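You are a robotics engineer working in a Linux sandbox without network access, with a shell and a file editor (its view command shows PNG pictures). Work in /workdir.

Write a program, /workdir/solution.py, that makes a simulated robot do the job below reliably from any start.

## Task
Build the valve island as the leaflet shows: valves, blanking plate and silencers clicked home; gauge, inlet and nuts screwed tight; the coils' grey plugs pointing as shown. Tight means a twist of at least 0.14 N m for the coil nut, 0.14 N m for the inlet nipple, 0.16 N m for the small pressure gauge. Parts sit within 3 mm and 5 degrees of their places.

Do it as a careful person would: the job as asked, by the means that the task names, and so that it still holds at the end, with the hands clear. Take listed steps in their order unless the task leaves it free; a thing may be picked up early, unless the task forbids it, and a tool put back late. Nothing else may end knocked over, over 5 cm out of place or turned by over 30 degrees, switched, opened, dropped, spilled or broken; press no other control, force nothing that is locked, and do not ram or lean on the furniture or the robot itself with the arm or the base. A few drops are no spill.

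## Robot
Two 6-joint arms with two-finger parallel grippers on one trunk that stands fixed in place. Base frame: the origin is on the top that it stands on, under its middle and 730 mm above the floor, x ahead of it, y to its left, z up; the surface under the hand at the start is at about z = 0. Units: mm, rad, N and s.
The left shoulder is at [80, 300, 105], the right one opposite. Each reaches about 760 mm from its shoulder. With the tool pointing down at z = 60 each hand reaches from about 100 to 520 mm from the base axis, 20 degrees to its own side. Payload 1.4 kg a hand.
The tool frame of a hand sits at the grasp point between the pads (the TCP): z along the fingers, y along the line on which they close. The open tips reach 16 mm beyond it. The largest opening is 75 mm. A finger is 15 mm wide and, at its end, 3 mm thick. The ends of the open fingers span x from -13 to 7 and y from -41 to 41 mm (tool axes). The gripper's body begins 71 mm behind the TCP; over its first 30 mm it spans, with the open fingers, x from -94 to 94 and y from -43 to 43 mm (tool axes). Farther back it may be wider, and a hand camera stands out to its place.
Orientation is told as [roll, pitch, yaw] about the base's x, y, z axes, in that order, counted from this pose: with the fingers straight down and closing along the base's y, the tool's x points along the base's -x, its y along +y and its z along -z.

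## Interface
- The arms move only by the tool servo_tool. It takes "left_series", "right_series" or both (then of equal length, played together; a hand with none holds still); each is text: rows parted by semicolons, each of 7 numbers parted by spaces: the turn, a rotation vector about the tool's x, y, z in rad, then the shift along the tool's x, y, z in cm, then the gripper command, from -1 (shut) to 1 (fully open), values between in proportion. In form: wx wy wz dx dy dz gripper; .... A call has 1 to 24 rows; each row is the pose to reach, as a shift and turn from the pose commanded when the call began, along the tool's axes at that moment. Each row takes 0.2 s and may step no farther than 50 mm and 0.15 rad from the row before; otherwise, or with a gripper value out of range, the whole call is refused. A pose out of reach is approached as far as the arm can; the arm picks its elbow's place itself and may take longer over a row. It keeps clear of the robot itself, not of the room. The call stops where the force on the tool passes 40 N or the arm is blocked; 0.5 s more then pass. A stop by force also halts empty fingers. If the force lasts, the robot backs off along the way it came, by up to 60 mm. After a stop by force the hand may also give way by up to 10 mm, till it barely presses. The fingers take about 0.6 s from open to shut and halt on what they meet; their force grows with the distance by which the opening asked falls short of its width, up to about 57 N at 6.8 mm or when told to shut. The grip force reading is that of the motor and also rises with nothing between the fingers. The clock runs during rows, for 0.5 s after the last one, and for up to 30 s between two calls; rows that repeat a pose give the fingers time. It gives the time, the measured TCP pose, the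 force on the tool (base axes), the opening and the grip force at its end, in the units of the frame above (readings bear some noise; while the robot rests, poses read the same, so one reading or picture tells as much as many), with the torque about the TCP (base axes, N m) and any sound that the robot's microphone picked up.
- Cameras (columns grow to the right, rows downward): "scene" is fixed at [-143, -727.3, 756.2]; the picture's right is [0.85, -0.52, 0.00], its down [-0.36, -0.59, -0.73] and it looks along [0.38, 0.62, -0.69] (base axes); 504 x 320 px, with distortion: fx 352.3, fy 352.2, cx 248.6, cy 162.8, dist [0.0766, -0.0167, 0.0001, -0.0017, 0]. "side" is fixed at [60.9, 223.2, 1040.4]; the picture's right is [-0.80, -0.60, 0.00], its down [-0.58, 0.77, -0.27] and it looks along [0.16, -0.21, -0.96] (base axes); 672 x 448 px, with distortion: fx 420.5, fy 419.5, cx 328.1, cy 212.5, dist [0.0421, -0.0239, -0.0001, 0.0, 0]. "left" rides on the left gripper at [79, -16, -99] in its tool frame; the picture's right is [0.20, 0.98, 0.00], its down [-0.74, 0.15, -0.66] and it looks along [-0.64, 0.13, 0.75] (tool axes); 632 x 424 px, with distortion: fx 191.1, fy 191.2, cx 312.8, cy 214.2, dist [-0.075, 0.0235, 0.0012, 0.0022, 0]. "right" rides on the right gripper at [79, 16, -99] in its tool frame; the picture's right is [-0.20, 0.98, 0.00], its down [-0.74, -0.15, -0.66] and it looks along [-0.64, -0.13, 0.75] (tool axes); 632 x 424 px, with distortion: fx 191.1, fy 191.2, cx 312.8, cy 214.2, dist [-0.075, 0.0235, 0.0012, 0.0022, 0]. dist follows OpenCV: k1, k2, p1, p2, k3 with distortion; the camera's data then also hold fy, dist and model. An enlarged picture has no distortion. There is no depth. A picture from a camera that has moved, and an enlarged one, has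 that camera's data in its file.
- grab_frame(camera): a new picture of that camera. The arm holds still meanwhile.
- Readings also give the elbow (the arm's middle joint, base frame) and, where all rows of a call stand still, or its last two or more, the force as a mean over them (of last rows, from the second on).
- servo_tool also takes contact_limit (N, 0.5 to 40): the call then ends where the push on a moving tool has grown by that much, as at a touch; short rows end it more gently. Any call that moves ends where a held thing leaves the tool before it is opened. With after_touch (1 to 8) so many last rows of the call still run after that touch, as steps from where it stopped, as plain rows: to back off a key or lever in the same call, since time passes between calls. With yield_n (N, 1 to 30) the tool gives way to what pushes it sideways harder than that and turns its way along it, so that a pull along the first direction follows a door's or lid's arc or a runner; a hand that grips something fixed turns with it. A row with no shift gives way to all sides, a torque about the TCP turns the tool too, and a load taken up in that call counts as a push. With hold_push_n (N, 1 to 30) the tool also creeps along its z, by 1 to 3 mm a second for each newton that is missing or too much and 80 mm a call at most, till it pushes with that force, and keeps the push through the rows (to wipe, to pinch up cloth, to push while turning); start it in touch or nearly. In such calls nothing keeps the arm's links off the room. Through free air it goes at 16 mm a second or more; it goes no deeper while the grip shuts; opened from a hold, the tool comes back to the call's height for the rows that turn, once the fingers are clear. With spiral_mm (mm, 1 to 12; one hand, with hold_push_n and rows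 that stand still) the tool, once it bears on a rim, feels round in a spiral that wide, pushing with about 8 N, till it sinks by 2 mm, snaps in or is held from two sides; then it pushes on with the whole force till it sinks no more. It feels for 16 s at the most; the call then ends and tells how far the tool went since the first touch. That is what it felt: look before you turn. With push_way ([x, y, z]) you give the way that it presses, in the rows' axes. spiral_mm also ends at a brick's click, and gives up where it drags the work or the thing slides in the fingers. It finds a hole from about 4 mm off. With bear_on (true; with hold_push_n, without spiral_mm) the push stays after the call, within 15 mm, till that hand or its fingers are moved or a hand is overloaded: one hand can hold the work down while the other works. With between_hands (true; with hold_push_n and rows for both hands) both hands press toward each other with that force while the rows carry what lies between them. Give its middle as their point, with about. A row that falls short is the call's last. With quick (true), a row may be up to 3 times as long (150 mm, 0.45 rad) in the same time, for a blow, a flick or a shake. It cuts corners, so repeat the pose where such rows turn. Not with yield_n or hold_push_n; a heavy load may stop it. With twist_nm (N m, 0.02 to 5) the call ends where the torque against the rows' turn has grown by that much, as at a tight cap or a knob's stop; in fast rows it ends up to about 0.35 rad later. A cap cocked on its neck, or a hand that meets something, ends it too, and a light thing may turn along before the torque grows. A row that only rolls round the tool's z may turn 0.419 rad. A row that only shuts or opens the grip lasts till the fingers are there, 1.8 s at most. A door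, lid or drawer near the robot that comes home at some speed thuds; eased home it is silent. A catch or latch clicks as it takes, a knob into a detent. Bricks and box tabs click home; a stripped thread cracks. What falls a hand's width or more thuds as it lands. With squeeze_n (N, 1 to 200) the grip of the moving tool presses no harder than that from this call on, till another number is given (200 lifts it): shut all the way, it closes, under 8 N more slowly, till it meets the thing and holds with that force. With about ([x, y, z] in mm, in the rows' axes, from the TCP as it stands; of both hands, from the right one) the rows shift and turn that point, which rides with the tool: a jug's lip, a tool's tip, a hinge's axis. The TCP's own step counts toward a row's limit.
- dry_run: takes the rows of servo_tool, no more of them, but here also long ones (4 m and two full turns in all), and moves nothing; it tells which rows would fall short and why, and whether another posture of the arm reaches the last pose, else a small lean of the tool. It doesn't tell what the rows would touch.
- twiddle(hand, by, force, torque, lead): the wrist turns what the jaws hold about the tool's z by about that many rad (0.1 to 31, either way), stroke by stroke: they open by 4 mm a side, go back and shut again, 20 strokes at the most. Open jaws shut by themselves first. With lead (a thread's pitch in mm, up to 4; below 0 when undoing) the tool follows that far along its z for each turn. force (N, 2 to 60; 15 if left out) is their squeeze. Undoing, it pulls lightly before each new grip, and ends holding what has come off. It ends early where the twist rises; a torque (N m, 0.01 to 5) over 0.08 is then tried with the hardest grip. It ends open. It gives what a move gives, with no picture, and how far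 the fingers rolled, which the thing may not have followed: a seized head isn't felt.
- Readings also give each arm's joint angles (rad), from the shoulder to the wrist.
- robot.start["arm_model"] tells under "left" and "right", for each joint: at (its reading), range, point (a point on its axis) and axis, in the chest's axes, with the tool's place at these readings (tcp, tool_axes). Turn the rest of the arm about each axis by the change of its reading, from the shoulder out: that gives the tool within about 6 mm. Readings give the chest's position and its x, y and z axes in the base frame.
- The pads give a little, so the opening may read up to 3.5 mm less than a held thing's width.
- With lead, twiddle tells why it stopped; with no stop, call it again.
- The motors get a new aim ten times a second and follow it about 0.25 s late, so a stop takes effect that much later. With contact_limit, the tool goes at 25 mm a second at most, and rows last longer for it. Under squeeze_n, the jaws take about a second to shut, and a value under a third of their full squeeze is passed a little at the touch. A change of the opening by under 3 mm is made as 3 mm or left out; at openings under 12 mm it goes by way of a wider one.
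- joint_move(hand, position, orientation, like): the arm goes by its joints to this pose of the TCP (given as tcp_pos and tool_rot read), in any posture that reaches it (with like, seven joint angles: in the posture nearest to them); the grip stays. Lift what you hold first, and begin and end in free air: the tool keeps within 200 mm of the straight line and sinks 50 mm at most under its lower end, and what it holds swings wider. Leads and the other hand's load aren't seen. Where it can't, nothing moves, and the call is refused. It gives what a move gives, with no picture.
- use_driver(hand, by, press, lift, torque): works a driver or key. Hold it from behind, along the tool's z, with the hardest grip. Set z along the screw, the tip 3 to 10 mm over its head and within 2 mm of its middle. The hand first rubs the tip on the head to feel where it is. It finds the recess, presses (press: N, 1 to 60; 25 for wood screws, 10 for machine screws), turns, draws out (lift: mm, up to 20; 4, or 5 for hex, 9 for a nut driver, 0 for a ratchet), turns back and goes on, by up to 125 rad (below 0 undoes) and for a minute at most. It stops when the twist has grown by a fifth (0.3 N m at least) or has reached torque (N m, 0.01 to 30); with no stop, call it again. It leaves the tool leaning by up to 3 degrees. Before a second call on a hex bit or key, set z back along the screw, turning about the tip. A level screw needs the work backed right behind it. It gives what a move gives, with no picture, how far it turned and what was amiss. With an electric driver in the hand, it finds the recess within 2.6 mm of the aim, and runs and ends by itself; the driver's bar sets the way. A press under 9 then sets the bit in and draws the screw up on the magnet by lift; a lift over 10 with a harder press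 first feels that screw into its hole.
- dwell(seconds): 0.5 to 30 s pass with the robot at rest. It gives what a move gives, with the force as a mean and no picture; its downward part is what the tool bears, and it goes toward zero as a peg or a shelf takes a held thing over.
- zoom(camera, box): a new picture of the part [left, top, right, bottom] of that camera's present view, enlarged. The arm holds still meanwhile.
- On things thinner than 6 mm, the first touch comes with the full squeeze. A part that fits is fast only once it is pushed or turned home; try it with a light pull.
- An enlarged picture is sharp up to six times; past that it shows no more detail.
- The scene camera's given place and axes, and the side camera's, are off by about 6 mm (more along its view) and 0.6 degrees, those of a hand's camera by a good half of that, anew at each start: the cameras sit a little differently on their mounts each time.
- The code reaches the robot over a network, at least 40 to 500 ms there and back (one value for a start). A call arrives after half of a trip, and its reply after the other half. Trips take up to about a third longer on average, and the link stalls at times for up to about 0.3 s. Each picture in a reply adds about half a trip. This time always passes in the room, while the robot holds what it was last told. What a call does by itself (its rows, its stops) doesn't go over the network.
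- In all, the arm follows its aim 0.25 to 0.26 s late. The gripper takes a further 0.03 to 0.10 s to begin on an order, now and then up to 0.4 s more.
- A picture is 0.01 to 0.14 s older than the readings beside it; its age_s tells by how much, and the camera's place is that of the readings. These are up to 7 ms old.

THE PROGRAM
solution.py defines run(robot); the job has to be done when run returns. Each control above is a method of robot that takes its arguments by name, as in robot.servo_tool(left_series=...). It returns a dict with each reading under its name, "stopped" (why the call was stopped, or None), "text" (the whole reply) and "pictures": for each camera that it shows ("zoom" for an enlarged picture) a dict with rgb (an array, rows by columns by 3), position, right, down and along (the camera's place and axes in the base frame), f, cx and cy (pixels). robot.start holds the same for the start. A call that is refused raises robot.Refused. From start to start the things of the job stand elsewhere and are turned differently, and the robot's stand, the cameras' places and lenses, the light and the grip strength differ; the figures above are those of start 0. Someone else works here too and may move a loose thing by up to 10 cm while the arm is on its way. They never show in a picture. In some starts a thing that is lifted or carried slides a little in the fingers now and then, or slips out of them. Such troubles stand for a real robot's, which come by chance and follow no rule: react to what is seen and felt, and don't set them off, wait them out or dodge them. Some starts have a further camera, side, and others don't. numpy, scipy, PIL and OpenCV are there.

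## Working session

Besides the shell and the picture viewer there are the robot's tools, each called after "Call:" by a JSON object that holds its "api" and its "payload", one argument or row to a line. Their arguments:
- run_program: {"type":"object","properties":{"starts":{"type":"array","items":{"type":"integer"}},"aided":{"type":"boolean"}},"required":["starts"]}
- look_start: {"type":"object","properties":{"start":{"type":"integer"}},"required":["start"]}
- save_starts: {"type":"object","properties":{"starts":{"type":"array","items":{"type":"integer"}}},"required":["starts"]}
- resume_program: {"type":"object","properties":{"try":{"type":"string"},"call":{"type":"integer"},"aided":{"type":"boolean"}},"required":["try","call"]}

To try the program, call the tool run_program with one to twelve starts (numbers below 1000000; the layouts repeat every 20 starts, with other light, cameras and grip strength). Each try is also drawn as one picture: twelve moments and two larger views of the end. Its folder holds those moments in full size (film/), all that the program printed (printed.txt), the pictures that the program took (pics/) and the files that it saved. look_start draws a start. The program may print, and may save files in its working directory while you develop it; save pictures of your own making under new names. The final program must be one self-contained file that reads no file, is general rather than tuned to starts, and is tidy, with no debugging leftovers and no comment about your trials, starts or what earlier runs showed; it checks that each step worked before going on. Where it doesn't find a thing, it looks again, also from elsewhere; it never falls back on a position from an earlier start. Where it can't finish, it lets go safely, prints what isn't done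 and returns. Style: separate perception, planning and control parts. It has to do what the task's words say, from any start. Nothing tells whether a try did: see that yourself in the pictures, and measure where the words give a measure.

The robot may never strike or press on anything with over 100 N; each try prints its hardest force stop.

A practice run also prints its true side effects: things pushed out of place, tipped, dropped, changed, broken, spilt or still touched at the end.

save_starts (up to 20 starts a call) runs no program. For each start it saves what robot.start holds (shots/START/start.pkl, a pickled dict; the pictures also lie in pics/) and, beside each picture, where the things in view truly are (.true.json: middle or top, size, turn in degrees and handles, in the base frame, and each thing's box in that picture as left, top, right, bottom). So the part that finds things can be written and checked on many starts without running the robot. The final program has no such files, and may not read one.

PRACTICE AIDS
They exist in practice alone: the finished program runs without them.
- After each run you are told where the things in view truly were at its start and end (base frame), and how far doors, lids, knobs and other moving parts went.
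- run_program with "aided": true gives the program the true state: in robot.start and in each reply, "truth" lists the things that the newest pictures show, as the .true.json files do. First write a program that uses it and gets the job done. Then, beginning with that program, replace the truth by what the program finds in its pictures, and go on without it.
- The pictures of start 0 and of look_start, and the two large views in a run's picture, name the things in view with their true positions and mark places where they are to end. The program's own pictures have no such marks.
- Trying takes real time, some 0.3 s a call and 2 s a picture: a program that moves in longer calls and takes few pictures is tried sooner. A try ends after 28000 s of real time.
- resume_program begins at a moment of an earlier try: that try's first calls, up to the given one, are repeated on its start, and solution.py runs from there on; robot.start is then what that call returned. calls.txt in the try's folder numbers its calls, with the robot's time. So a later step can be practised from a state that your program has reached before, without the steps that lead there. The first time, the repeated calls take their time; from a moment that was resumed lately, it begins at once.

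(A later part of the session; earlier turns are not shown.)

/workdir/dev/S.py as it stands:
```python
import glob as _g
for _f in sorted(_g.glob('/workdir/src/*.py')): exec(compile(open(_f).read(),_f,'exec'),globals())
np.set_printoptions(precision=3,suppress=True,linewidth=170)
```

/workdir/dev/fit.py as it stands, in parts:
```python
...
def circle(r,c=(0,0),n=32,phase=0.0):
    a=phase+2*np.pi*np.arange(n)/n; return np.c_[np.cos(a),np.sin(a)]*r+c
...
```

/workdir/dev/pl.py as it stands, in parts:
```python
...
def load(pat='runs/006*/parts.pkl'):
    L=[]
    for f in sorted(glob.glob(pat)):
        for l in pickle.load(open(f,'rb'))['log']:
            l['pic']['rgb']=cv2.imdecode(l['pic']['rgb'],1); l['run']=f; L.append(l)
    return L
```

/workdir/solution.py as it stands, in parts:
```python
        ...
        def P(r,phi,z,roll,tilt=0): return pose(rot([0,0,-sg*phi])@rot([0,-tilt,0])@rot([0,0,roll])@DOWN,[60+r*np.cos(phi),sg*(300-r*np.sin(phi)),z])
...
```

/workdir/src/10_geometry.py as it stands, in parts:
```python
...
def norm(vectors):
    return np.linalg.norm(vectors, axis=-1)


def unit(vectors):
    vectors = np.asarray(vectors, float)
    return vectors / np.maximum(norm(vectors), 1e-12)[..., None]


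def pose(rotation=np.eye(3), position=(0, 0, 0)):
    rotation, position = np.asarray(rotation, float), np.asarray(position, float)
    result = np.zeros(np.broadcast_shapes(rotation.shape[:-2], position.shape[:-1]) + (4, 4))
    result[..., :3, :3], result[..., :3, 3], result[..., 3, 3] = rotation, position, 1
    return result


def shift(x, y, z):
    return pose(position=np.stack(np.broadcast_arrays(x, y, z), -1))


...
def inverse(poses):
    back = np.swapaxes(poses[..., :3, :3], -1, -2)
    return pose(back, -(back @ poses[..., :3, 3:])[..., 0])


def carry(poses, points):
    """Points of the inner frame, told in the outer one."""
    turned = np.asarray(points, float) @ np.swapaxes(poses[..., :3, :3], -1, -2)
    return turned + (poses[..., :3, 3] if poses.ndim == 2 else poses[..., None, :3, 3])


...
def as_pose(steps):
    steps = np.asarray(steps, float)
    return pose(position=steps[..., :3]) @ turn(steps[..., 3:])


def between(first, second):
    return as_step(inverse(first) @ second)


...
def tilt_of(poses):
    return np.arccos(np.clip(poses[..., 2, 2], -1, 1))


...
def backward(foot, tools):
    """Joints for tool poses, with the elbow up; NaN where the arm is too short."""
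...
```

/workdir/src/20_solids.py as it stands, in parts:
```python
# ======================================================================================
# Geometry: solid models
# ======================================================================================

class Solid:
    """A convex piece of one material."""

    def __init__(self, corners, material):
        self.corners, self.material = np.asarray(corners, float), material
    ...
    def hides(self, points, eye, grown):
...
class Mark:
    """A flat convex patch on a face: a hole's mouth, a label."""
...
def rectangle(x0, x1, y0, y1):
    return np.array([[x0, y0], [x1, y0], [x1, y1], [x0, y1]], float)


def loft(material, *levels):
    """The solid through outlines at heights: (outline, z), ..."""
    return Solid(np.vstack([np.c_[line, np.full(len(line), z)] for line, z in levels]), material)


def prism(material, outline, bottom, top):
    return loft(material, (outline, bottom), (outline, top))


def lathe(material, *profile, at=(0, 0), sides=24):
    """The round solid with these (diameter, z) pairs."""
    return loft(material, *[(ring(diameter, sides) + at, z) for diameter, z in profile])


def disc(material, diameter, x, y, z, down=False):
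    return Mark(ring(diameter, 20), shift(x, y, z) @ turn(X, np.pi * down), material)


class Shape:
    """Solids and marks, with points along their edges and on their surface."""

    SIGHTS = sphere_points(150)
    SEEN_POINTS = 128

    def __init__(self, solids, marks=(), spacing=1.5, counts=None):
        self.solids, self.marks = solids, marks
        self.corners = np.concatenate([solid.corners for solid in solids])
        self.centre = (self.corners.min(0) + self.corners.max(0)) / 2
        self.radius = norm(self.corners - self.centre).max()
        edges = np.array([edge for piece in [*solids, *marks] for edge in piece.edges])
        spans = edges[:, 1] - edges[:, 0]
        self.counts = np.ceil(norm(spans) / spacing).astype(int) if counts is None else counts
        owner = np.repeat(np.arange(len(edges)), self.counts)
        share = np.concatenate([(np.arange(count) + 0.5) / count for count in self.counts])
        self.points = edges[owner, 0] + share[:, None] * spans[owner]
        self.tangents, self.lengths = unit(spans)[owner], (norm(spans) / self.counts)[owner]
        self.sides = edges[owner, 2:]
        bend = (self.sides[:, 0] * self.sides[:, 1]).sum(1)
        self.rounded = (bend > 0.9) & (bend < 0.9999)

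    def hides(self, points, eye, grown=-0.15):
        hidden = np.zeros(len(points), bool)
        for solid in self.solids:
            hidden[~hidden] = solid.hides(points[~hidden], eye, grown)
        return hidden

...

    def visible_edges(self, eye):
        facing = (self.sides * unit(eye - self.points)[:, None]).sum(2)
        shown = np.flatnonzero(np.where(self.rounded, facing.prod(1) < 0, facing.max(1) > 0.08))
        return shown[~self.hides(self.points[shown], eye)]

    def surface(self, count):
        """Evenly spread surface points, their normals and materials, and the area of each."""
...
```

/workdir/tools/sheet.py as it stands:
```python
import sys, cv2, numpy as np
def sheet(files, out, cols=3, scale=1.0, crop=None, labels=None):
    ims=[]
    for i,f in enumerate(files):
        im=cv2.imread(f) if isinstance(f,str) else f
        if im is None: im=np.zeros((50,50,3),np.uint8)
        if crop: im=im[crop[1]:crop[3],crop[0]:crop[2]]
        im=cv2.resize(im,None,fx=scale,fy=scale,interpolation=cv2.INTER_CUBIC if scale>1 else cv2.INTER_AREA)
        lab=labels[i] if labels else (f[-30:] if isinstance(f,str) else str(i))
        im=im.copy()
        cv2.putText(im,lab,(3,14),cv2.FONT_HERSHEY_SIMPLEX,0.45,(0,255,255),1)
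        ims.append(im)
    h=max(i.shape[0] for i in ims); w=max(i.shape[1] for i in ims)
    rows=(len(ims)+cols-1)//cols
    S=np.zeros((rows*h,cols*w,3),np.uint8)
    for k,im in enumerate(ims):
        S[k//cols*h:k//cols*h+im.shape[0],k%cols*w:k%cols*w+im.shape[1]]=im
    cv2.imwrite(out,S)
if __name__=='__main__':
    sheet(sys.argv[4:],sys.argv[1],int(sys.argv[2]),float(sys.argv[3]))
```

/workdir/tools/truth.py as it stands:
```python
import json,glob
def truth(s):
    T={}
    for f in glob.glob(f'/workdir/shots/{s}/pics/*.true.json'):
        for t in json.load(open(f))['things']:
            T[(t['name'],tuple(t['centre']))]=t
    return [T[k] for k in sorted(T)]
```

View /workdir/v/a.png

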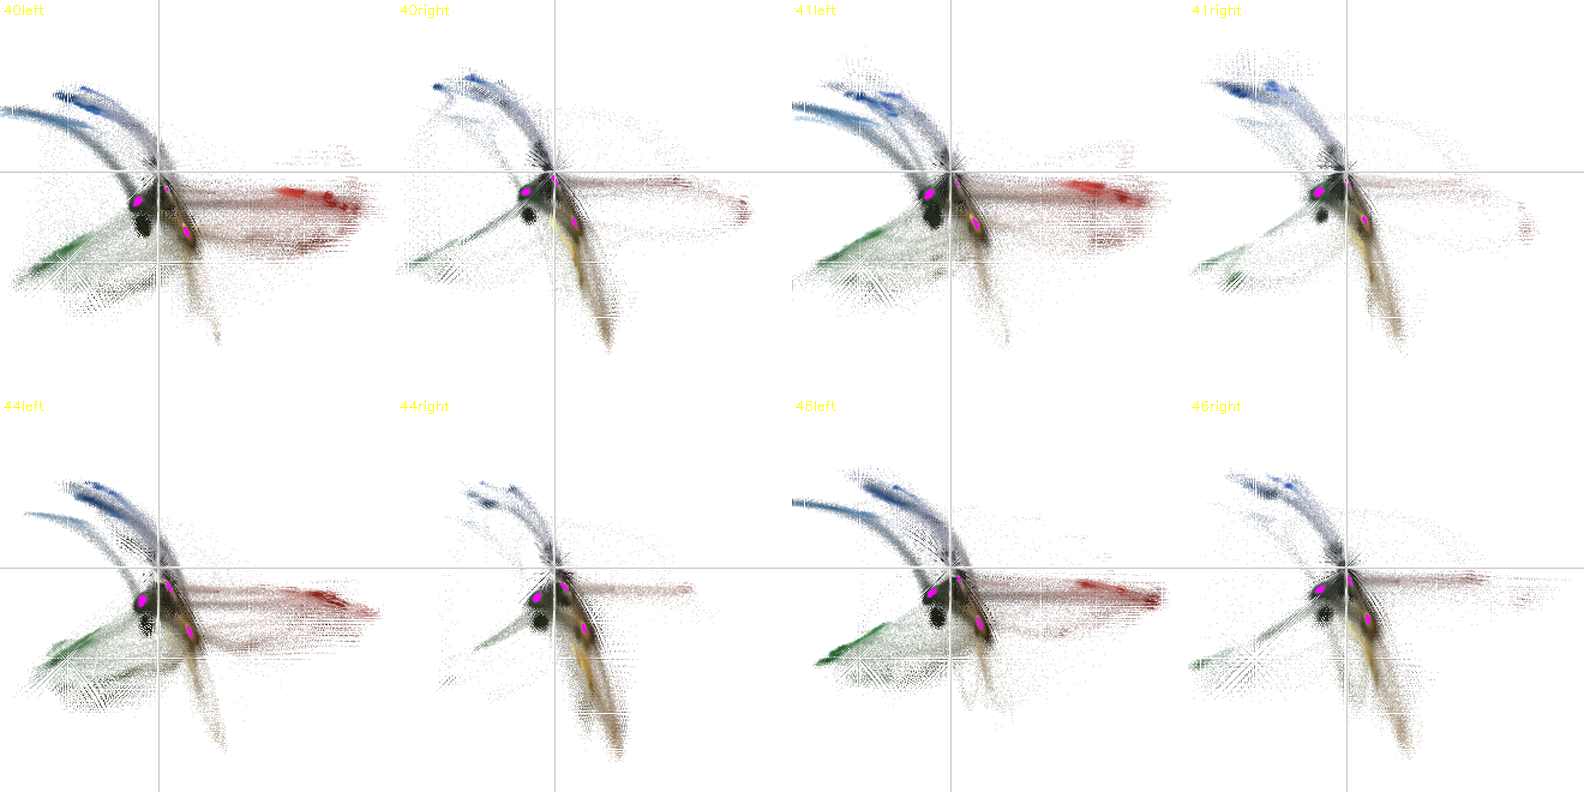

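```bash
cd /workdir; python - <<'E'
import re
s=open('src/20_solids.py').read()
s=s.replace('''# Geometry: solid models
# ======================================================================================
''','''# Geometry: solid models
# ======================================================================================

# STEEL stands for all that has no colour of its own: polished metal, holes, print.
TABLE, WOOD, ALU, WHITE, GREY, BLACK, BRASS, RED, BLUE, GREEN, STEEL = range(11)

''')
open('src/20_solids.py','w').write(s)
E
cat > src/25_models.py <<'E'
def manifold_shape():
    studs = [lathe(BRASS, (7.2, TOP), (7.8, 40), at=(x, y), sides=16)
             for x in STATIONS for y in (-15, 15)]
    ports = [disc(STEEL, size, x, y, TOP) for size, x, y in
             [(10.15, GAUGE_PORT, 0), (14, INLET_PORT, 0),
              (6.25, SILENCER_PORT, -21), (6.25, SILENCER_PORT, 21)]]
    return Shape([prism(ALU, rectangle(-146, 146, -49.8, 49.8), 0, 8.6),
                  prism(ALU, rectangle(-141.8, 141.8, -33.7, 33.7), 8.6, TOP), *studs],
                 [Mark(rectangle(112.2, 136.1, -32, -14.3), shift(0, 0, TOP), BLUE), *ports], 4)


TOP = 33.6
STATIONS = (-75.15, -33.1, 8.95, 51.0)
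GAUGE_PORT, SILENCER_PORT, INLET_PORT = -121.7, 88.1, 123.8
MANIFOLD = manifold_shape()


def finger(side, gap):
    def level(x0, x1, thickness, z):
        return rectangle(x0, x1, *sorted([side * gap / 2, side * (gap / 2 + thickness)])), z
    return [loft(BLACK, level(-8, 4, 3, 16), level(-75, -3, 25, -71))]
E
cat > src/30_pictures.py <<'E'
# ======================================================================================
# Perception: pictures, and how well a model at a pose agrees with them
# ======================================================================================

# Colour clusters: material, share, then the mean and the spread of log(red / green),
# log(blue / green) and log brightness, with the table's colour brought to TABLE_COLOUR.
TABLE_COLOUR = np.array([84.0, 102.0, 83.0])
PALETTE = [
    (TABLE, 1.0, -0.17, -0.19, 4.5, 0.035, 0.04, 0.35),
    (WOOD, 1.0, 0.21, -0.44, 4.9, 0.035, 0.05, 0.3),
    (ALU, 1.0, 0.05, -0.08, 5.0, 0.04, 0.06, 0.4),
    (WHITE, 1.0, 0.03, -0.07, 5.3, 0.04, 0.06, 0.25),
    (GREY, 1.0, 0.05, -0.05, 4.7, 0.05, 0.08, 0.35),
    (BLACK, 1.0, 0.03, -0.08, 3.5, 0.1, 0.14, 0.45),
    (BRASS, 1.0, 0.25, -0.85, 4.5, 0.13, 0.25, 0.5),
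    (RED, 1.0, 1.3, -0.25, 4.2, 0.3, 0.2, 0.45),
    (BLUE, 1.0, -0.6, 0.6, 4.3, 0.22, 0.2, 0.5),
    (GREEN, 1.0, -0.8, -0.7, 4.1, 0.22, 0.2, 0.5),
]
ODD_COLOUR = -1.5          # log density granted to any colour in the background
EDGE_CHANCE = 0.35         # match that a model's edge finds where there is none


def colour_features(rgb):
    red, green, blue = np.moveaxis(np.log(np.asarray(rgb, np.float32) + 8), -1, 0)
    return np.stack([red - green, blue - green, (red + green + blue) / 3], -1)


class Palette:
    """Looks up each material's log density for a colour."""

    LOW, STEP = np.array([-1.5, -1.9, 2.0]), np.array([0.025, 0.03, 0.12])
    SIZE = (140, 100, 34)

    def __init__(self):
        axes = [low + step * np.arange(size)
                for low, step, size in zip(self.LOW, self.STEP, self.SIZE)]
        density = np.full((STEEL + 1, *self.SIZE), 1e-9, np.float32)
        for material, share, *numbers in PALETTE:
            bells = [np.exp(-0.5 * ((axis - mean) / spread) ** 2) / (2.5 * spread)
                     for axis, mean, spread in zip(axes, numbers[:3], numbers[3:])]
            density[material] += share * np.einsum("i,j,k", *bells)
        self.density = np.log(density).reshape(STEEL + 1, -1)
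        self.ground = np.maximum(self.density[[TABLE, WOOD]].max(0), ODD_COLOUR)

    def codes(self, rgb):
        cells = np.rint((colour_features(rgb) - self.LOW) / self.STEP).astype(np.int32)
        return np.ravel_multi_index(np.moveaxis(cells, -1, 0), self.SIZE, mode="clip").astype(np.int32)


COLOURS = Palette()


def white_balance(images):
    """Channel gains that bring the commonest greenish colour, the table's, to TABLE_COLOUR."""
    pixels = np.concatenate([cv2.blur(image, (5, 5))[::5, ::5].reshape(-1, 3) for image in images])
    features, middle = colour_features(pixels), colour_features(TABLE_COLOUR)
    for reach in (0.17, 0.12, 0.08, 0.06):
        near = (norm(features[:, :2] - middle[:2]) < reach) & (features[:, 2] > 4.0)
        if not near.any():
            return np.ones(3)
        middle = np.median(features[near], 0)
    return TABLE_COLOUR / np.median(pixels[near], 0)


class Picture:
    """An undistorted picture, its camera's pose and what stands in front of the scene."""

    def __init__(self, data, camera, gains):
        self.rgb, self.camera, self.gains = data["rgb"], camera, gains
        self.focal, self.centre = data["f"], np.array([data["cx"], data["cy"]])
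        self.size = np.array(self.rgb.shape[1::-1])
        self.in_front = []                                  # (shape, pose in the camera's frame)
        self.behind = np.full(self.rgb.shape[:2], TABLE, np.uint8)

    @cached_property
    def smooth(self):
        return cv2.GaussianBlur(self.rgb.astype(np.float32), (0, 0), 0.8)

    @cached_property
    def codes(self):
        return COLOURS.codes(self.smooth * self.gains.astype(np.float32))

    @cached_property
    def open(self):
        mask = np.ones(self.rgb.shape[:2], np.uint8)
        for shape, place in self.in_front:
            for solid in shape.solids:
                self.paint(mask, carry(place, solid.corners), 0, 0.5)
        return mask > 0

    def pixels(self, local):
        return local[..., :2] / np.maximum(local[..., 2:], 5) * self.focal + self.centre

    def holds(self, pixels, border=1):
        return ((pixels >= border) & (pixels < self.size - 1 - border)).all(-1)

    def paint(self, image, corners, value, grown):
        """Fills the outline of a convex piece, given in the camera's frame."""
        ahead, back = corners[corners[:, 2] > 10], corners[corners[:, 2] <= 10]
        if len(ahead):
            share = (ahead[:, None, 2:] - 10) / (ahead[:, None, 2:] - back[:, 2:])
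            cuts = (ahead[:, None] + share * (back - ahead[:, None])).reshape(-1, 3)
            outline = cv2.convexHull(np.rint(self.pixels(np.r_[ahead, cuts])).astype(np.int32))
            cv2.fillConvexPoly(image, outline, value)
            width = int(2 * grown * self.focal / ahead[:, 2].mean())
            cv2.polylines(image, [outline], True, value, max(width, 1))

    def expect(self, things):
        """Notes the known things, whose colours then don't speak for anything else."""
        self.behind[:] = TABLE
        pieces = [(carry(inverse(self.camera) @ place, solid.corners), solid.material)
                  for shape, place in things for solid in shape.solids if solid.material != WOOD]
        for corners, material in sorted(pieces, key=lambda piece: -norm(piece[0].mean(0))):
            self.paint(self.behind, corners, material, 1.5)

    def evidence(self, local, materials):
        """For points in the camera's frame: from -1 to 1 for their material; and if seen."""
        pixels = self.pixels(local)
        column, row = np.moveaxis(np.rint(pixels.clip(0, self.size - 1)).astype(np.int32), -1, 0)
        seen = self.holds(pixels) & self.open[row, column] & (local[..., 2] > 20)
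        codes = self.codes[row, column]
        other = np.maximum(COLOURS.ground[codes], COLOURS.density[self.behind[row, column], codes])
        odds = np.clip((COLOURS.density[materials, codes] - other) / 3, -1, 1)
        return np.where(seen & (materials != STEEL), odds, 0), seen

    def edges_across(self, pixels, normals, reach):
        """Along each normal: where the picture has edges, and how clear they are (0 to 1)."""
        step = max(0.7, reach / 14)
        offsets = np.arange(-int(reach / step) - 2, int(reach / step) + 3) * step
        line = pixels[:, None] + offsets[:, None] * normals[:, None]
        aside = 1.5 * normals[:, None, ::-1] * [-1, 1]
        profile = sum(cv2.remap(self.smooth, (line + k * aside).astype(np.float32), None,
                                cv2.INTER_LINEAR, borderMode=cv2.BORDER_REPLICATE)
                      for k in (-1, 0, 1)) / 3
        slope = (profile[:, 2:] - profile[:, :-2]) / (2 * min(step, 1.5))
        level = cv2.blur(profile, (5, 1))[:, 2:-2] + 25
        before, here, after = (norm(part / level)
                               for part in (slope[:, :-2], slope[:, 1:-1], slope[:, 2:]))
        peak = (here > before) & (here >= after)
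        lean = (before - after) / np.minimum(before - 2 * here + after, -1e-9)
        return offsets[2:-2] + 0.5 * step * lean * peak, peak * here ** 2 / (here ** 2 + 0.04 ** 2)


def colour_support(shape, places, picture, distance):
    """For each pose: the area in the picture (mm^2 at that distance) with the right colours."""
    points, materials, areas = shape.looks
    local = inverse(picture.camera) @ places
    eyes = inverse(local)[:, :3, 3] - shape.centre
    sight = (eyes @ shape.SIGHTS.T).argmax(1)
    odds, _ = picture.evidence(carry(local, points[sight]), materials[sight])
    return odds.mean(1) * areas[sight] * (distance / norm(eyes)) ** 2


class EdgeMatch:
    """The edges of a shape at a pose beside those of a picture, linear in a change of pose."""

    def __init__(self, shape, place, picture, width, others):
        local = inverse(picture.camera) @ place
        shown = shape.visible_edges(inverse(local)[:3, 3])
        points = carry(local, shape.points[shown])
        seen = (points[:, 2] > 20) & picture.holds(picture.pixels(points), 2)
        nearby = [(other, inverse(picture.camera) @ at) for other, at in others]
        for other, at in picture.in_front + nearby:
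            back = inverse(at)
            seen[seen] = ~other.hides(carry(back, points[seen]), back[:3, 3], 0.7)
        self.shown, points = shown[seen], points[seen]
        self.length = 0.0
        if len(points) < 4:
            return
        pixels, scale = picture.pixels(points), picture.focal / points[:, 2]
        ahead = points + 0.01 * shape.tangents[self.shown] @ local[:3, :3].T
        along = (picture.pixels(ahead) - pixels) / 0.01
        normals = unit(along)[:, ::-1] * [-1, 1]
        self.weights = shape.lengths[self.shown] * np.clip(norm(along) / scale, 0, 1)
        self.length = self.weights.sum()
        self.width = max(1.0, width * np.median(scale))
        self.offsets, self.clarity = picture.edges_across(pixels, normals, 2.5 * self.width)
        slant = -(normals * points[:, :2]).sum(1) / points[:, 2]
        self.pull = np.c_[normals, slant] * scale[:, None] @ local[:3, :3]
        self.rates = np.c_[self.pull, np.cross(shape.points[self.shown], self.pull)]

    def after(self, step):
        """Each point's distance from its best edge, and the match with it."""
        errors = self.offsets - (self.rates @ step)[:, None]
        match = self.clarity * np.exp(-0.5 * (errors / self.width) ** 2)
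        best = np.arange(len(match)), match.argmax(1)
        return errors[best], match[best]

    def equations(self, step):
        errors, match = self.after(step)
        weighted = self.rates.T * (match * self.weights / (4 * self.width ** 2))
        return weighted @ self.rates, weighted @ errors, match @ self.weights


@dataclass
class Fit:
    place: np.ndarray
    matched: float = 0.0                     # mm of the model's edges that the pictures show
    length: float = 0.0                      # mm that they should show
    information: np.ndarray = None
    slack: list = field(default_factory=list)
    score: float = 0.0

    @property
    def share(self):
        return self.matched / max(self.length, 1e-6)


def information(shift_spread, turn_spread):
    spread = np.r_[np.broadcast_to(shift_spread, 3), np.broadcast_to(turn_spread, 3)]
    return np.diag(1.0 / spread ** 2)


def fit_edges(shape, start, pictures, widths, prior, others=(), expected=None):
    """Draws the shape's edges onto the pictures', from ever narrower bands (mm).

    Of several pictures each may be a little off by itself, as the joints have play."""
    expected = start if expected is None else expected
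    play = information(0.8, 0.004) if len(pictures) > 1 else information(1e-3, 1e-5)
    fit = Fit(start, information=prior, slack=[np.zeros(6) for _ in pictures])
    for width in widths:
        matches = [(EdgeMatch(shape, fit.place @ as_pose(slack), picture, width, others), slack)
                   for picture, slack in zip(pictures, fit.slack)]
        matches = [(match, slack, slack.copy()) for match, slack in matches if match.length]
        step, departure = np.zeros(6), between(expected, fit.place)
        for _ in range(5):
            fit.information, push, fit.matched = prior.copy(), -prior @ (departure + step), 0.0
            terms = []
            for match, slack, first in matches:
                stiffness, pull, matched = match.equations(step + slack - first)
                give, own = np.linalg.inv(stiffness + play), pull - play @ slack
                fit.information += stiffness - stiffness @ give @ stiffness
                push += pull - stiffness @ give @ own
                fit.matched += matched
                terms.append((slack, give, own, stiffness))
            change = np.linalg.solve(fit.information, push)
            step += change
            for slack, give, own, stiffness in terms:
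                slack += give @ (own - stiffness @ change)
        fit.place, fit.length = fit.place @ as_pose(step), sum(m[0].length for m in matches)
    return fit


def climb(shape, seeds, pictures, rounds, spread, rng, penalty=None):
    """Improves the poses by random steps, for their colours, and keeps the best unlike ones."""
    distances = [np.median(norm(carry(seeds, [shape.centre])[:, 0] - picture.camera[:3, 3]))
                 for picture in pictures]
    centred = pose(position=shape.centre)
    for kept, tries, size in rounds:
        steps = rng.normal(size=(len(seeds), tries, 6)) * np.repeat(spread, 3) * size
        steps[:, 0] = 0
        steps[:, 1:tries // 2, 3:] = 0
        trials = (seeds[:, None] @ centred @ as_pose(steps) @ inverse(centred)).reshape(-1, 4, 4)
        scores = np.mean([colour_support(shape, trials, picture, distance)
                          for picture, distance in zip(pictures, distances)], 0)
        scores = (scores - penalty(trials) if penalty else scores).reshape(-1, tries)
        seeds = trials[np.arange(len(seeds)) * tries + scores.argmax(1)]
        order = np.argsort(-scores.max(1))
        seeds, scores = seeds[order], scores.max(1)[order]
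        chosen = shape.unlike(seeds, 2.5 * spread[0] * size + 1, kept)
        seeds, scores = seeds[chosen], scores[chosen]
    return seeds, scores
E
python - <<'E'
s=open('/workdir/src/20_solids.py').read()
s=s.replace("def __init__(self, solids, marks=(), spacing=1.5, counts=None):\n        self.solids, self.marks = solids, marks","def __init__(self, solids, marks=(), spacing=1.5, folds=1, counts=None):\n        self.solids, self.marks, self.folds = solids, marks, folds")
s=s.replace('''    """Solids and marks, with points along their edges and on their surface."""''','''    """Solids and marks that look the same `folds` times in a turn about z."""''')
s=s.replace('''    def visible_edges(self, eye):''','''    def apart(self, first, second):
        """About how far the shape's points lie apart at two poses, look-alike turns aside."""
        change = inverse(first) @ second
        twist = np.arctan2(change[..., 1, 0] - change[..., 0, 1], change[..., 0, 0] + change[..., 1, 1])
        period = 2 * np.pi / self.folds
        angle = np.hypot(tilt_of(change), (twist + period / 2) % period - period / 2)
        centre = change[..., :3, :3] @ self.centre + change[..., :3, 3]
        return np.hypot(norm(centre - self.centre), 0.7 * self.radius * angle)

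    def unlike(self, places, distance, count):
        """The first poses that lie this far from all before them."""
        chosen, left = [], np.arange(len(places))
        while len(left) and len(chosen) < count:
            chosen.append(left[0])
            left = left[self.apart(places[left[0]], places[left]) > distance]
        return chosen

    def visible_edges(self, eye):''')
open('/workdir/src/20_solids.py','w').write(s)
E
cat > dev/D.py <<'E'
"""dev helpers"""
import sys,pickle,glob,time; sys.path[:0]=['/workdir/tools','/workdir/dev']
from S import *
import S as SRC
from sheet import sheet
from truth import truth
FOOT={'left':np.array([60,300,0.]),'right':np.array([60,-300,0.])}
def read_pose(r,h): return pose(Rotation.from_euler('xyz',r[h+'_tool_rot']).as_matrix(),r[h+'_tcp_pos'])@TOOL_DOWN
def cam_of(p):
    u,_,vt=np.linalg.svd(np.array([p['right'],p['down'],p['along']],float).T); return pose(u@vt,p['position'])
def load_old(pat):
    out=[]
    for f in sorted(glob.glob(pat)):
        D=pickle.load(open(f,'rb')); L=D['log']
        for l in L:
            l['run']=f; l['start']=D['start']
            if l['pic']['rgb'].ndim<3: l['pic']['rgb']=cv2.imdecode(l['pic']['rgb'],1)
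        for h in('left','right'):
            ls=[l for l in L if l['hand']==h]
            if not ls: continue
            g=white_balance([D['start']['pictures'][h]['rgb']]+[l['pic']['rgb'] for l in ls[:12]])
            for l in ls:
                l['P']=P=Picture(l['pic'],cam_of(l['pic']),g); l['T']=read_pose(l['r'],h); l['q']=backward(FOOT[h],l['T'])
                gap=l['r'][h+'_finger_gap']; P.in_front=[(Shape(finger(1,gap)+finger(-1,gap),spacing=20),inverse(P.camera)@l['T'])]
        out+=L
    return out
def draw(P,things,k=1,im=None,cols=((255,0,255),(0,255,255),(255,255,0),(0,0,255))):
    if im is None: im=cv2.resize(np.ascontiguousarray(P.rgb[...,::-1]),None,fx=k,fy=k,interpolation=cv2.INTER_CUBIC)
    for n,(sh,place) in enumerate(things):
        C=inverse(P.camera)@place; i=sh.visible_edges(inverse(C)[:3,3]); Q=carry(C,sh.points[i]); Q=Q[Q[:,2]>10]
        for u,v in (P.pixels(Q)+.5)*k-.5:
            if abs(u)<5000 and abs(v)<5000: cv2.circle(im,(int(round(u*16)),int(round(v*16))),10,cols[n%len(cols)],-1,cv2.LINE_AA,4)
    return im
def around(P,point,im,half,k=1,out=300):
    C=carry(inverse(P.camera),point); u,v=(P.pixels(C)+.5)*k-.5; r=half*P.focal/max(C[2],20)*k
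    M=np.array([[out/2/r,0,out/2-u*out/2/r],[0,out/2/r,out/2-v*out/2/r]]); return cv2.warpAffine(im,M,(out,out),flags=cv2.INTER_CUBIC)
def bundle(make,par,views,widths=(.5,.3,.2,.15,.15),fixed=(),prior=None,verbose=True,free=True):
    """views: [picture, place, others]"""
    par=dict(par); names=[k for k in par if k not in fixed]; prior=information(20,.3) if prior is None else prior
    for w in widths:
        sh=make(par,None); dP=[]
        for k in names:
            q=dict(par); q[k]+=0.001; s2=make(q,sh.counts); dP.append((s2.points-sh.points)/0.001)
        dP=np.array(dP); n=len(names); terms=[EdgeMatch(sh,v[1],v[0],w,v[2]) for v in views]
        for t in terms:
            if t.length: t.rates=np.c_[t.rates,np.einsum('knj,nj->nk',dP[:,t.shown],t.pull)]
        d=[np.zeros(6) for v in views]; x=np.zeros(n)
        for _ in range(5):
            Hs=np.eye(n)/2**2; bs=-x/2**2; keep=[]; scs=[]
            for t,di in zip(terms,d):
                if not t.length: keep.append(None); continue
                H,b,m=t.equations(np.r_[di,x]); scs.append(m/t.length)
                A=np.linalg.inv(H[:6,:6]+prior); b[:6]-=prior@di; Hs+=H[6:,6:]-H[6:,:6]@A@H[:6,6:]; bs+=b[6:]-H[6:,:6]@A@b[:6]; keep.append((A,H[:6,6:],b[:6]))
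            dx=np.linalg.solve(Hs,bs); x+=dx
            for di,kp in zip(d,keep):
                if kp: di+=kp[0]@(kp[2]-kp[1]@dx)
        if free:
            for v,di in zip(views,d): v[1]=v[1]@as_pose(di)
        for k,xi in zip(names,x): par[k]+=xi
    if verbose: print(round(np.mean(scs),3),{k:round(float(par[k]),2) for k in names})
    return par
E
cat > /tmp/a.py <<'E'
import sys; sys.path[:0]=['dev']
from D import *
meta=pickle.load(open('dev/cal_meta.pkl','rb'))
L=load_old('runs/005_start*/cal.pkl'); print(len(L),len(meta))
par=dict(fl=146,fw=49.8,f0=8.6,bl=141.8,bw=33.7,h=33.6,di=14,xi=123.8,dg=10.15,xg=-121.7,t0=112.2,t1=136.1,t2=-32,t3=-14.3,ds=6.25,xs=88.1,ys=21,d=7.2,d1=7.8,hs=40,x0=-75.15,pitch=42.05,y=15,z0=0)
def make(p,counts=None):
    S=[prism(ALU,rectangle(-p['fl'],p['fl'],-p['fw'],p['fw']),p['z0'],p['f0']),prism(ALU,rectangle(-p['bl'],p['bl'],-p['bw'],p['bw']),p['f0'],p['h'])]
    M=[disc(STEEL,p['di'],p['xi'],0,p['h']),disc(STEEL,p['dg'],p['xg'],0,p['h']),Mark(rectangle(p['t0'],p['t1'],p['t2'],p['t3']),shift(0,0,p['h']),BLUE)]
    for s in(-1,1):
        M.append(disc(STEEL,p['ds'],p['xs'],s*p['ys'],p['h']))
        for k in range(4): S.append(lathe(BRASS,(p['d'],p['h']),(p['d1'],p['hs']),at=(p['x0']+k*p['pitch'],s*p['y']),sides=16))
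    return Shape(S,M,4.0,counts=counts)
V=[[l['P'],l['P'].camera@m['C'],[]] for l,m in zip(L,meta) if m['sc']>.6][::2]; print(len(V))
t=time.time(); par=bundle(make,par,V,(.8,.5,.4,.4,.3,.3),fixed=('hs','pitch') if 0 else ('hs','fl')); print(time.time()-t)
sh=make(par); t=time.time()
print(np.round([fit_edges(sh,v[1],[v[0]],(2,1,.4),information(20,.3)).share for v in V],2),(time.time()-t)/len(V))
V.sort(key=lambda v:-v[0].focal/norm(v[0].camera[:3,3]-v[1][:3,3]))
sheet([around(v[0],carry(v[1],[x,0,34]),draw(v[0],[(sh,v[1])],4),35,4,450) for v in (V[0],V[8]) for x in(-120,-33,110)],'v/a.png',3)
E
python /tmp/a.py
```

```text
160 160
79
0.825 {'fw': 49.69, 'f0': 7.95, 'bl': 142.16, 'bw': 33.69, 'h': 33.03, 'di': 14.52, 'xi': 124.39, 'dg': 10.57, 'xg': -122.09, 't0': 112.54, 't1': 136.65, 't2': -32.12, 't3': -14.24, 'ds': 6.81, 'xs': 88.49, 'ys': 21.04, 'd': 7.23, 'd1': 8.04, 'x0': -75.32, 'pitch': 42.17, 'y': 15.04, 'z0': -2.75}
4.413154363632202
[0.91 0.82 0.9  0.91 0.83 0.86 0.92 0.91 0.81 0.92 0.88 0.88 0.91 0.8  0.91 0.86 0.77 0.85 0.91 0.86 0.79 0.79 0.77 0.75 0.8  0.76 0.76 0.62 0.9  0.68 0.9  0.89 0.65
 0.77 0.77 0.78 0.78 0.78 0.72 0.93 0.88 0.84 0.87 0.74 0.76 0.81 0.87 0.79 0.78 0.75 0.84 0.87 0.83 0.84 0.89 0.75 0.91 0.9  0.9  0.78 0.83 0.81 0.86 0.86 0.81 0.69
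 0.83 0.78 0.74 0.86 0.91 0.78 0.84 0.87 0.8  0.73 0.9  0.83 0.82] 0.015739036511771286
```

View /workdir/v/a.png

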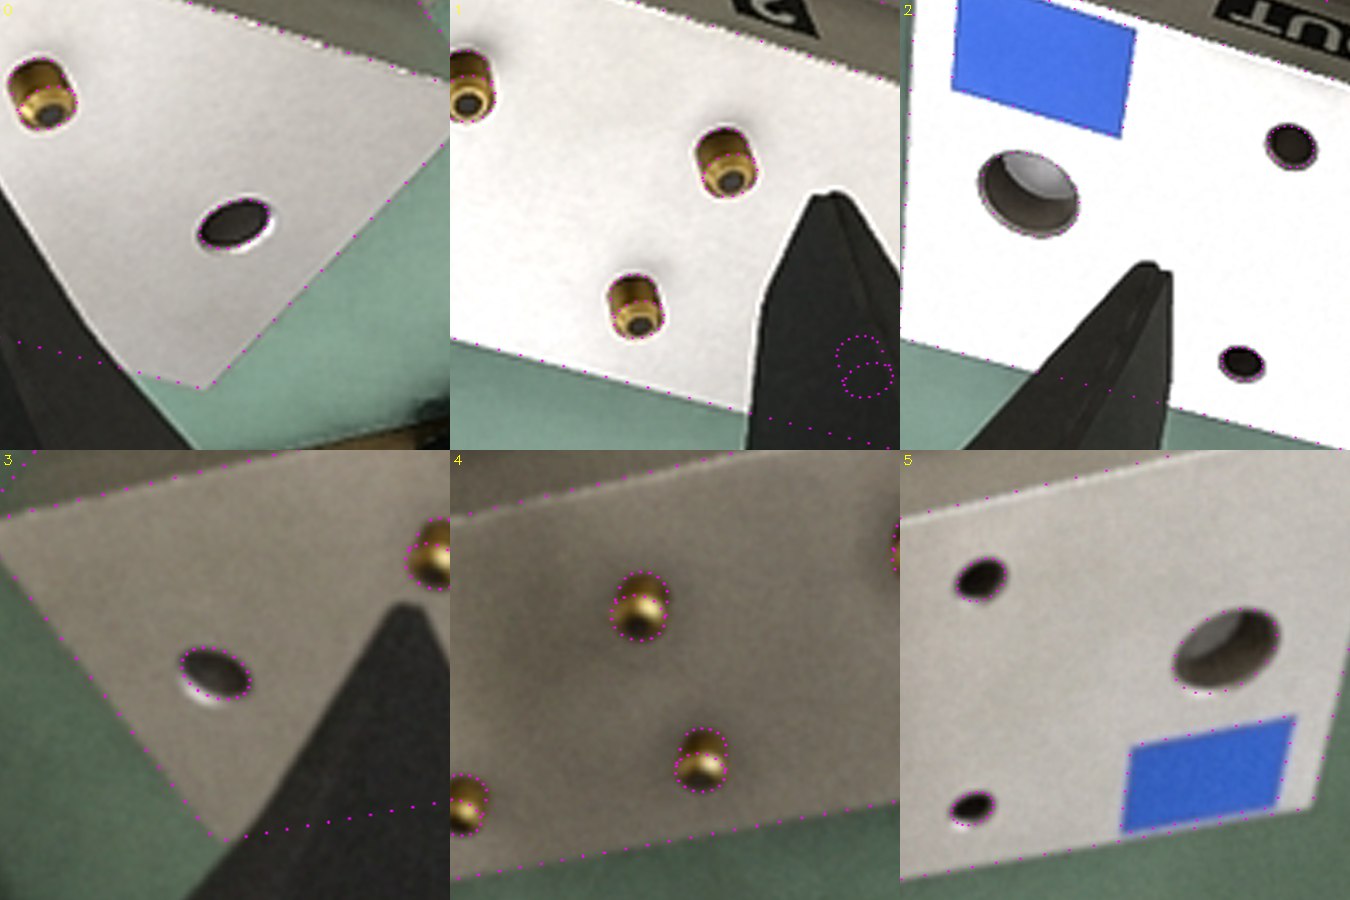

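```bash
cd /workdir; cat > dev/m_man.py <<'E'
import sys; sys.path[:0]=['dev']
from D import *
meta=pickle.load(open('dev/cal_meta.pkl','rb'))
L=load_old('runs/005_start*/cal.pkl')
par=dict(fl=145.5,fw=49.6,f0=7,bl=141.7,bw=33.7,h=32,di=14.4,xi=124,dg=10.5,xg=-121.7,t0=112.2,t1=136.1,t2=-32,t3=-14.3,ds=6.7,xs=88.1,ys=21,d=8,d1=5.6,c=38.8,dh=3.5,hs=40,x0=-75,pitch=42,y=15,z0=0)
def make(p,counts=None):
    S=[prism(ALU,rectangle(-p['fl'],p['fl'],-p['fw'],p['fw']),p['z0'],p['f0']),prism(ALU,rectangle(-p['bl'],p['bl'],-p['bw'],p['bw']),p['f0'],p['h'])]
    M=[disc(STEEL,p['di'],p['xi'],0,p['h']),disc(STEEL,p['dg'],p['xg'],0,p['h']),Mark(rectangle(p['t0'],p['t1'],p['t2'],p['t3']),shift(0,0,p['h']),BLUE)]
    for s in(-1,1):
        M.append(disc(STEEL,p['ds'],p['xs'],s*p['ys'],p['h']))
        for k in range(4):
            at=(p['x0']+k*p['pitch'],s*p['y']); S.append(lathe(BRASS,(p['d'],p['h']),(p['d'],p['c']),(p['d1'],p['hs']),at=at,sides=16)); M.append(disc(STEEL,p['dh'],*at,p['hs']))
    return Shape(S,M,4.0,counts=counts)
V=[[l['P'],l['P'].camera@m['C']@shift(0,0,1),[]] for l,m in zip(L,meta) if m['sc']>.6][::2]; print(len(V))
par=bundle(make,par,V,(.8,.5,.4,.4,.3,.3),fixed=('hs','pitch','x0','z0'))
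par=bundle(make,par,V,(.4,.4,.3,.3),fixed=('hs','pitch','x0'))
E
python dev/m_man.py; python - <<'E'
import sys; sys.path[:0]=['/workdir/tools']
from truth import truth
seen=set()
for s in range(20):
  for t in truth(s):
    if (t['name'] not in seen) and t.get('tilt',0)==0: seen.add(t['name']); print(t)
print([(t['yaw']) for s in range(20) for t in truth(s) if 'board' in t['name']])
E
```

```text
79
0.824 {'fl': 145.38, 'fw': 49.47, 'f0': 10.61, 'bl': 141.55, 'bw': 33.55, 'h': 35.61, 'di': 14.43, 'xi': 123.85, 'dg': 10.52, 'xg': -121.56, 't0': 112.07, 't1': 136.07, 't2': -31.98, 't3': -14.18, 'ds': 6.78, 'xs': 88.12, 'ys': 20.94, 'd': 7.56, 'd1': 8.22, 'c': 42.62, 'dh': 1.08, 'y': 14.97}
0.825 {'fl': 145.4, 'fw': 49.48, 'f0': 8.53, 'bl': 141.57, 'bw': 33.56, 'h': 33.54, 'di': 14.45, 'xi': 123.88, 'dg': 10.52, 'xg': -121.58, 't0': 112.09, 't1': 136.09, 't2': -31.99, 't3': -14.18, 'ds': 6.78, 'xs': 88.13, 'ys': 20.95, 'd': 7.56, 'd1': 8.21, 'c': 40.56, 'dh': 1.08, 'y': 14.98, 'z0': -2.13}
{'name': 'blanking plate', 'centre': [271.0, -516.0, 17.0], 'size': [25.0, 58.0, 16.0], 'yaw': -153.0, 'tilt': 0, 'foot_top_z': [9.0, 25.0]}
{'name': 'coil nut', 'centre': [229.0, -306.0, 15.0], 'size': [21.0, 21.0, 12.0], 'yaw': 176.0, 'tilt': 0, 'foot_top_z': [9.0, 21.0]}
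{'name': 'green valve', 'centre': [270.0, 215.0, 43.0], 'size': [25.0, 58.0, 67.0], 'yaw': -90.0, 'tilt': 0, 'foot_top_z': [9.0, 76.0], 'box': [200, -28, 252, 15]}
{'name': 'small pressure gauge', 'centre': [430.0, -415.0, 27.0], 'size': [40.0, 40.0, 35.0], 'yaw': 97.0, 'tilt': 0, 'foot_top_z': [9.0, 44.0]}
{'name': 'solenoid coil', 'centre': [364.0, 167.0, 23.0], 'size': [24.0, 44.0, 28.0], 'yaw': 113.0, 'tilt': 0, 'foot_top_z': [9.0, 37.0], 'box': [146, 59, 210, 125]}
{'name': 'valve board', 'centre': [315.0, 215.0, 10.0], 'size': [250.0, 260.0, 19.0], 'yaw': -90.0, 'tilt': 0, 'foot_top_z': [0.0, 19.0], 'box': [28, -55, 413, 190]}
{'name': 'valve manifold', 'centre': [238.0, -82.0, 20.0], 'size': [292.0, 100.0, 40.0], 'yaw': -2.0, 'tilt': 0, 'foot_top_z': [0.0, 40.0], 'box': [-142, 13, -121, 30]}
{'name': 'blue valve', 'centre': [276.0, 187.0, 43.0], 'size': [25.0, 58.0, 67.0], 'yaw': -93.0, 'tilt': 0, 'foot_top_z': [9.0, 76.0], 'box': [149, -32, 213, 20]}
{'name': 'fittings board', 'centre': [265.0, -305.0, 13.0], 'size': [250.0, 260.0, 25.0], 'yaw': -90.0, 'tilt': 0, 'foot_top_z': [0.0, 25.0]}
[-90.0, -90.0, -93.0, -89.0, -90.0, -88.0, -90.0, -90.0, -88.0, -88.0, -90.0, -90.0, -90.0, -87.0, -90.0, -90.0, -89.0, -93.0, -90.0, -90.0, -90.0]
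```

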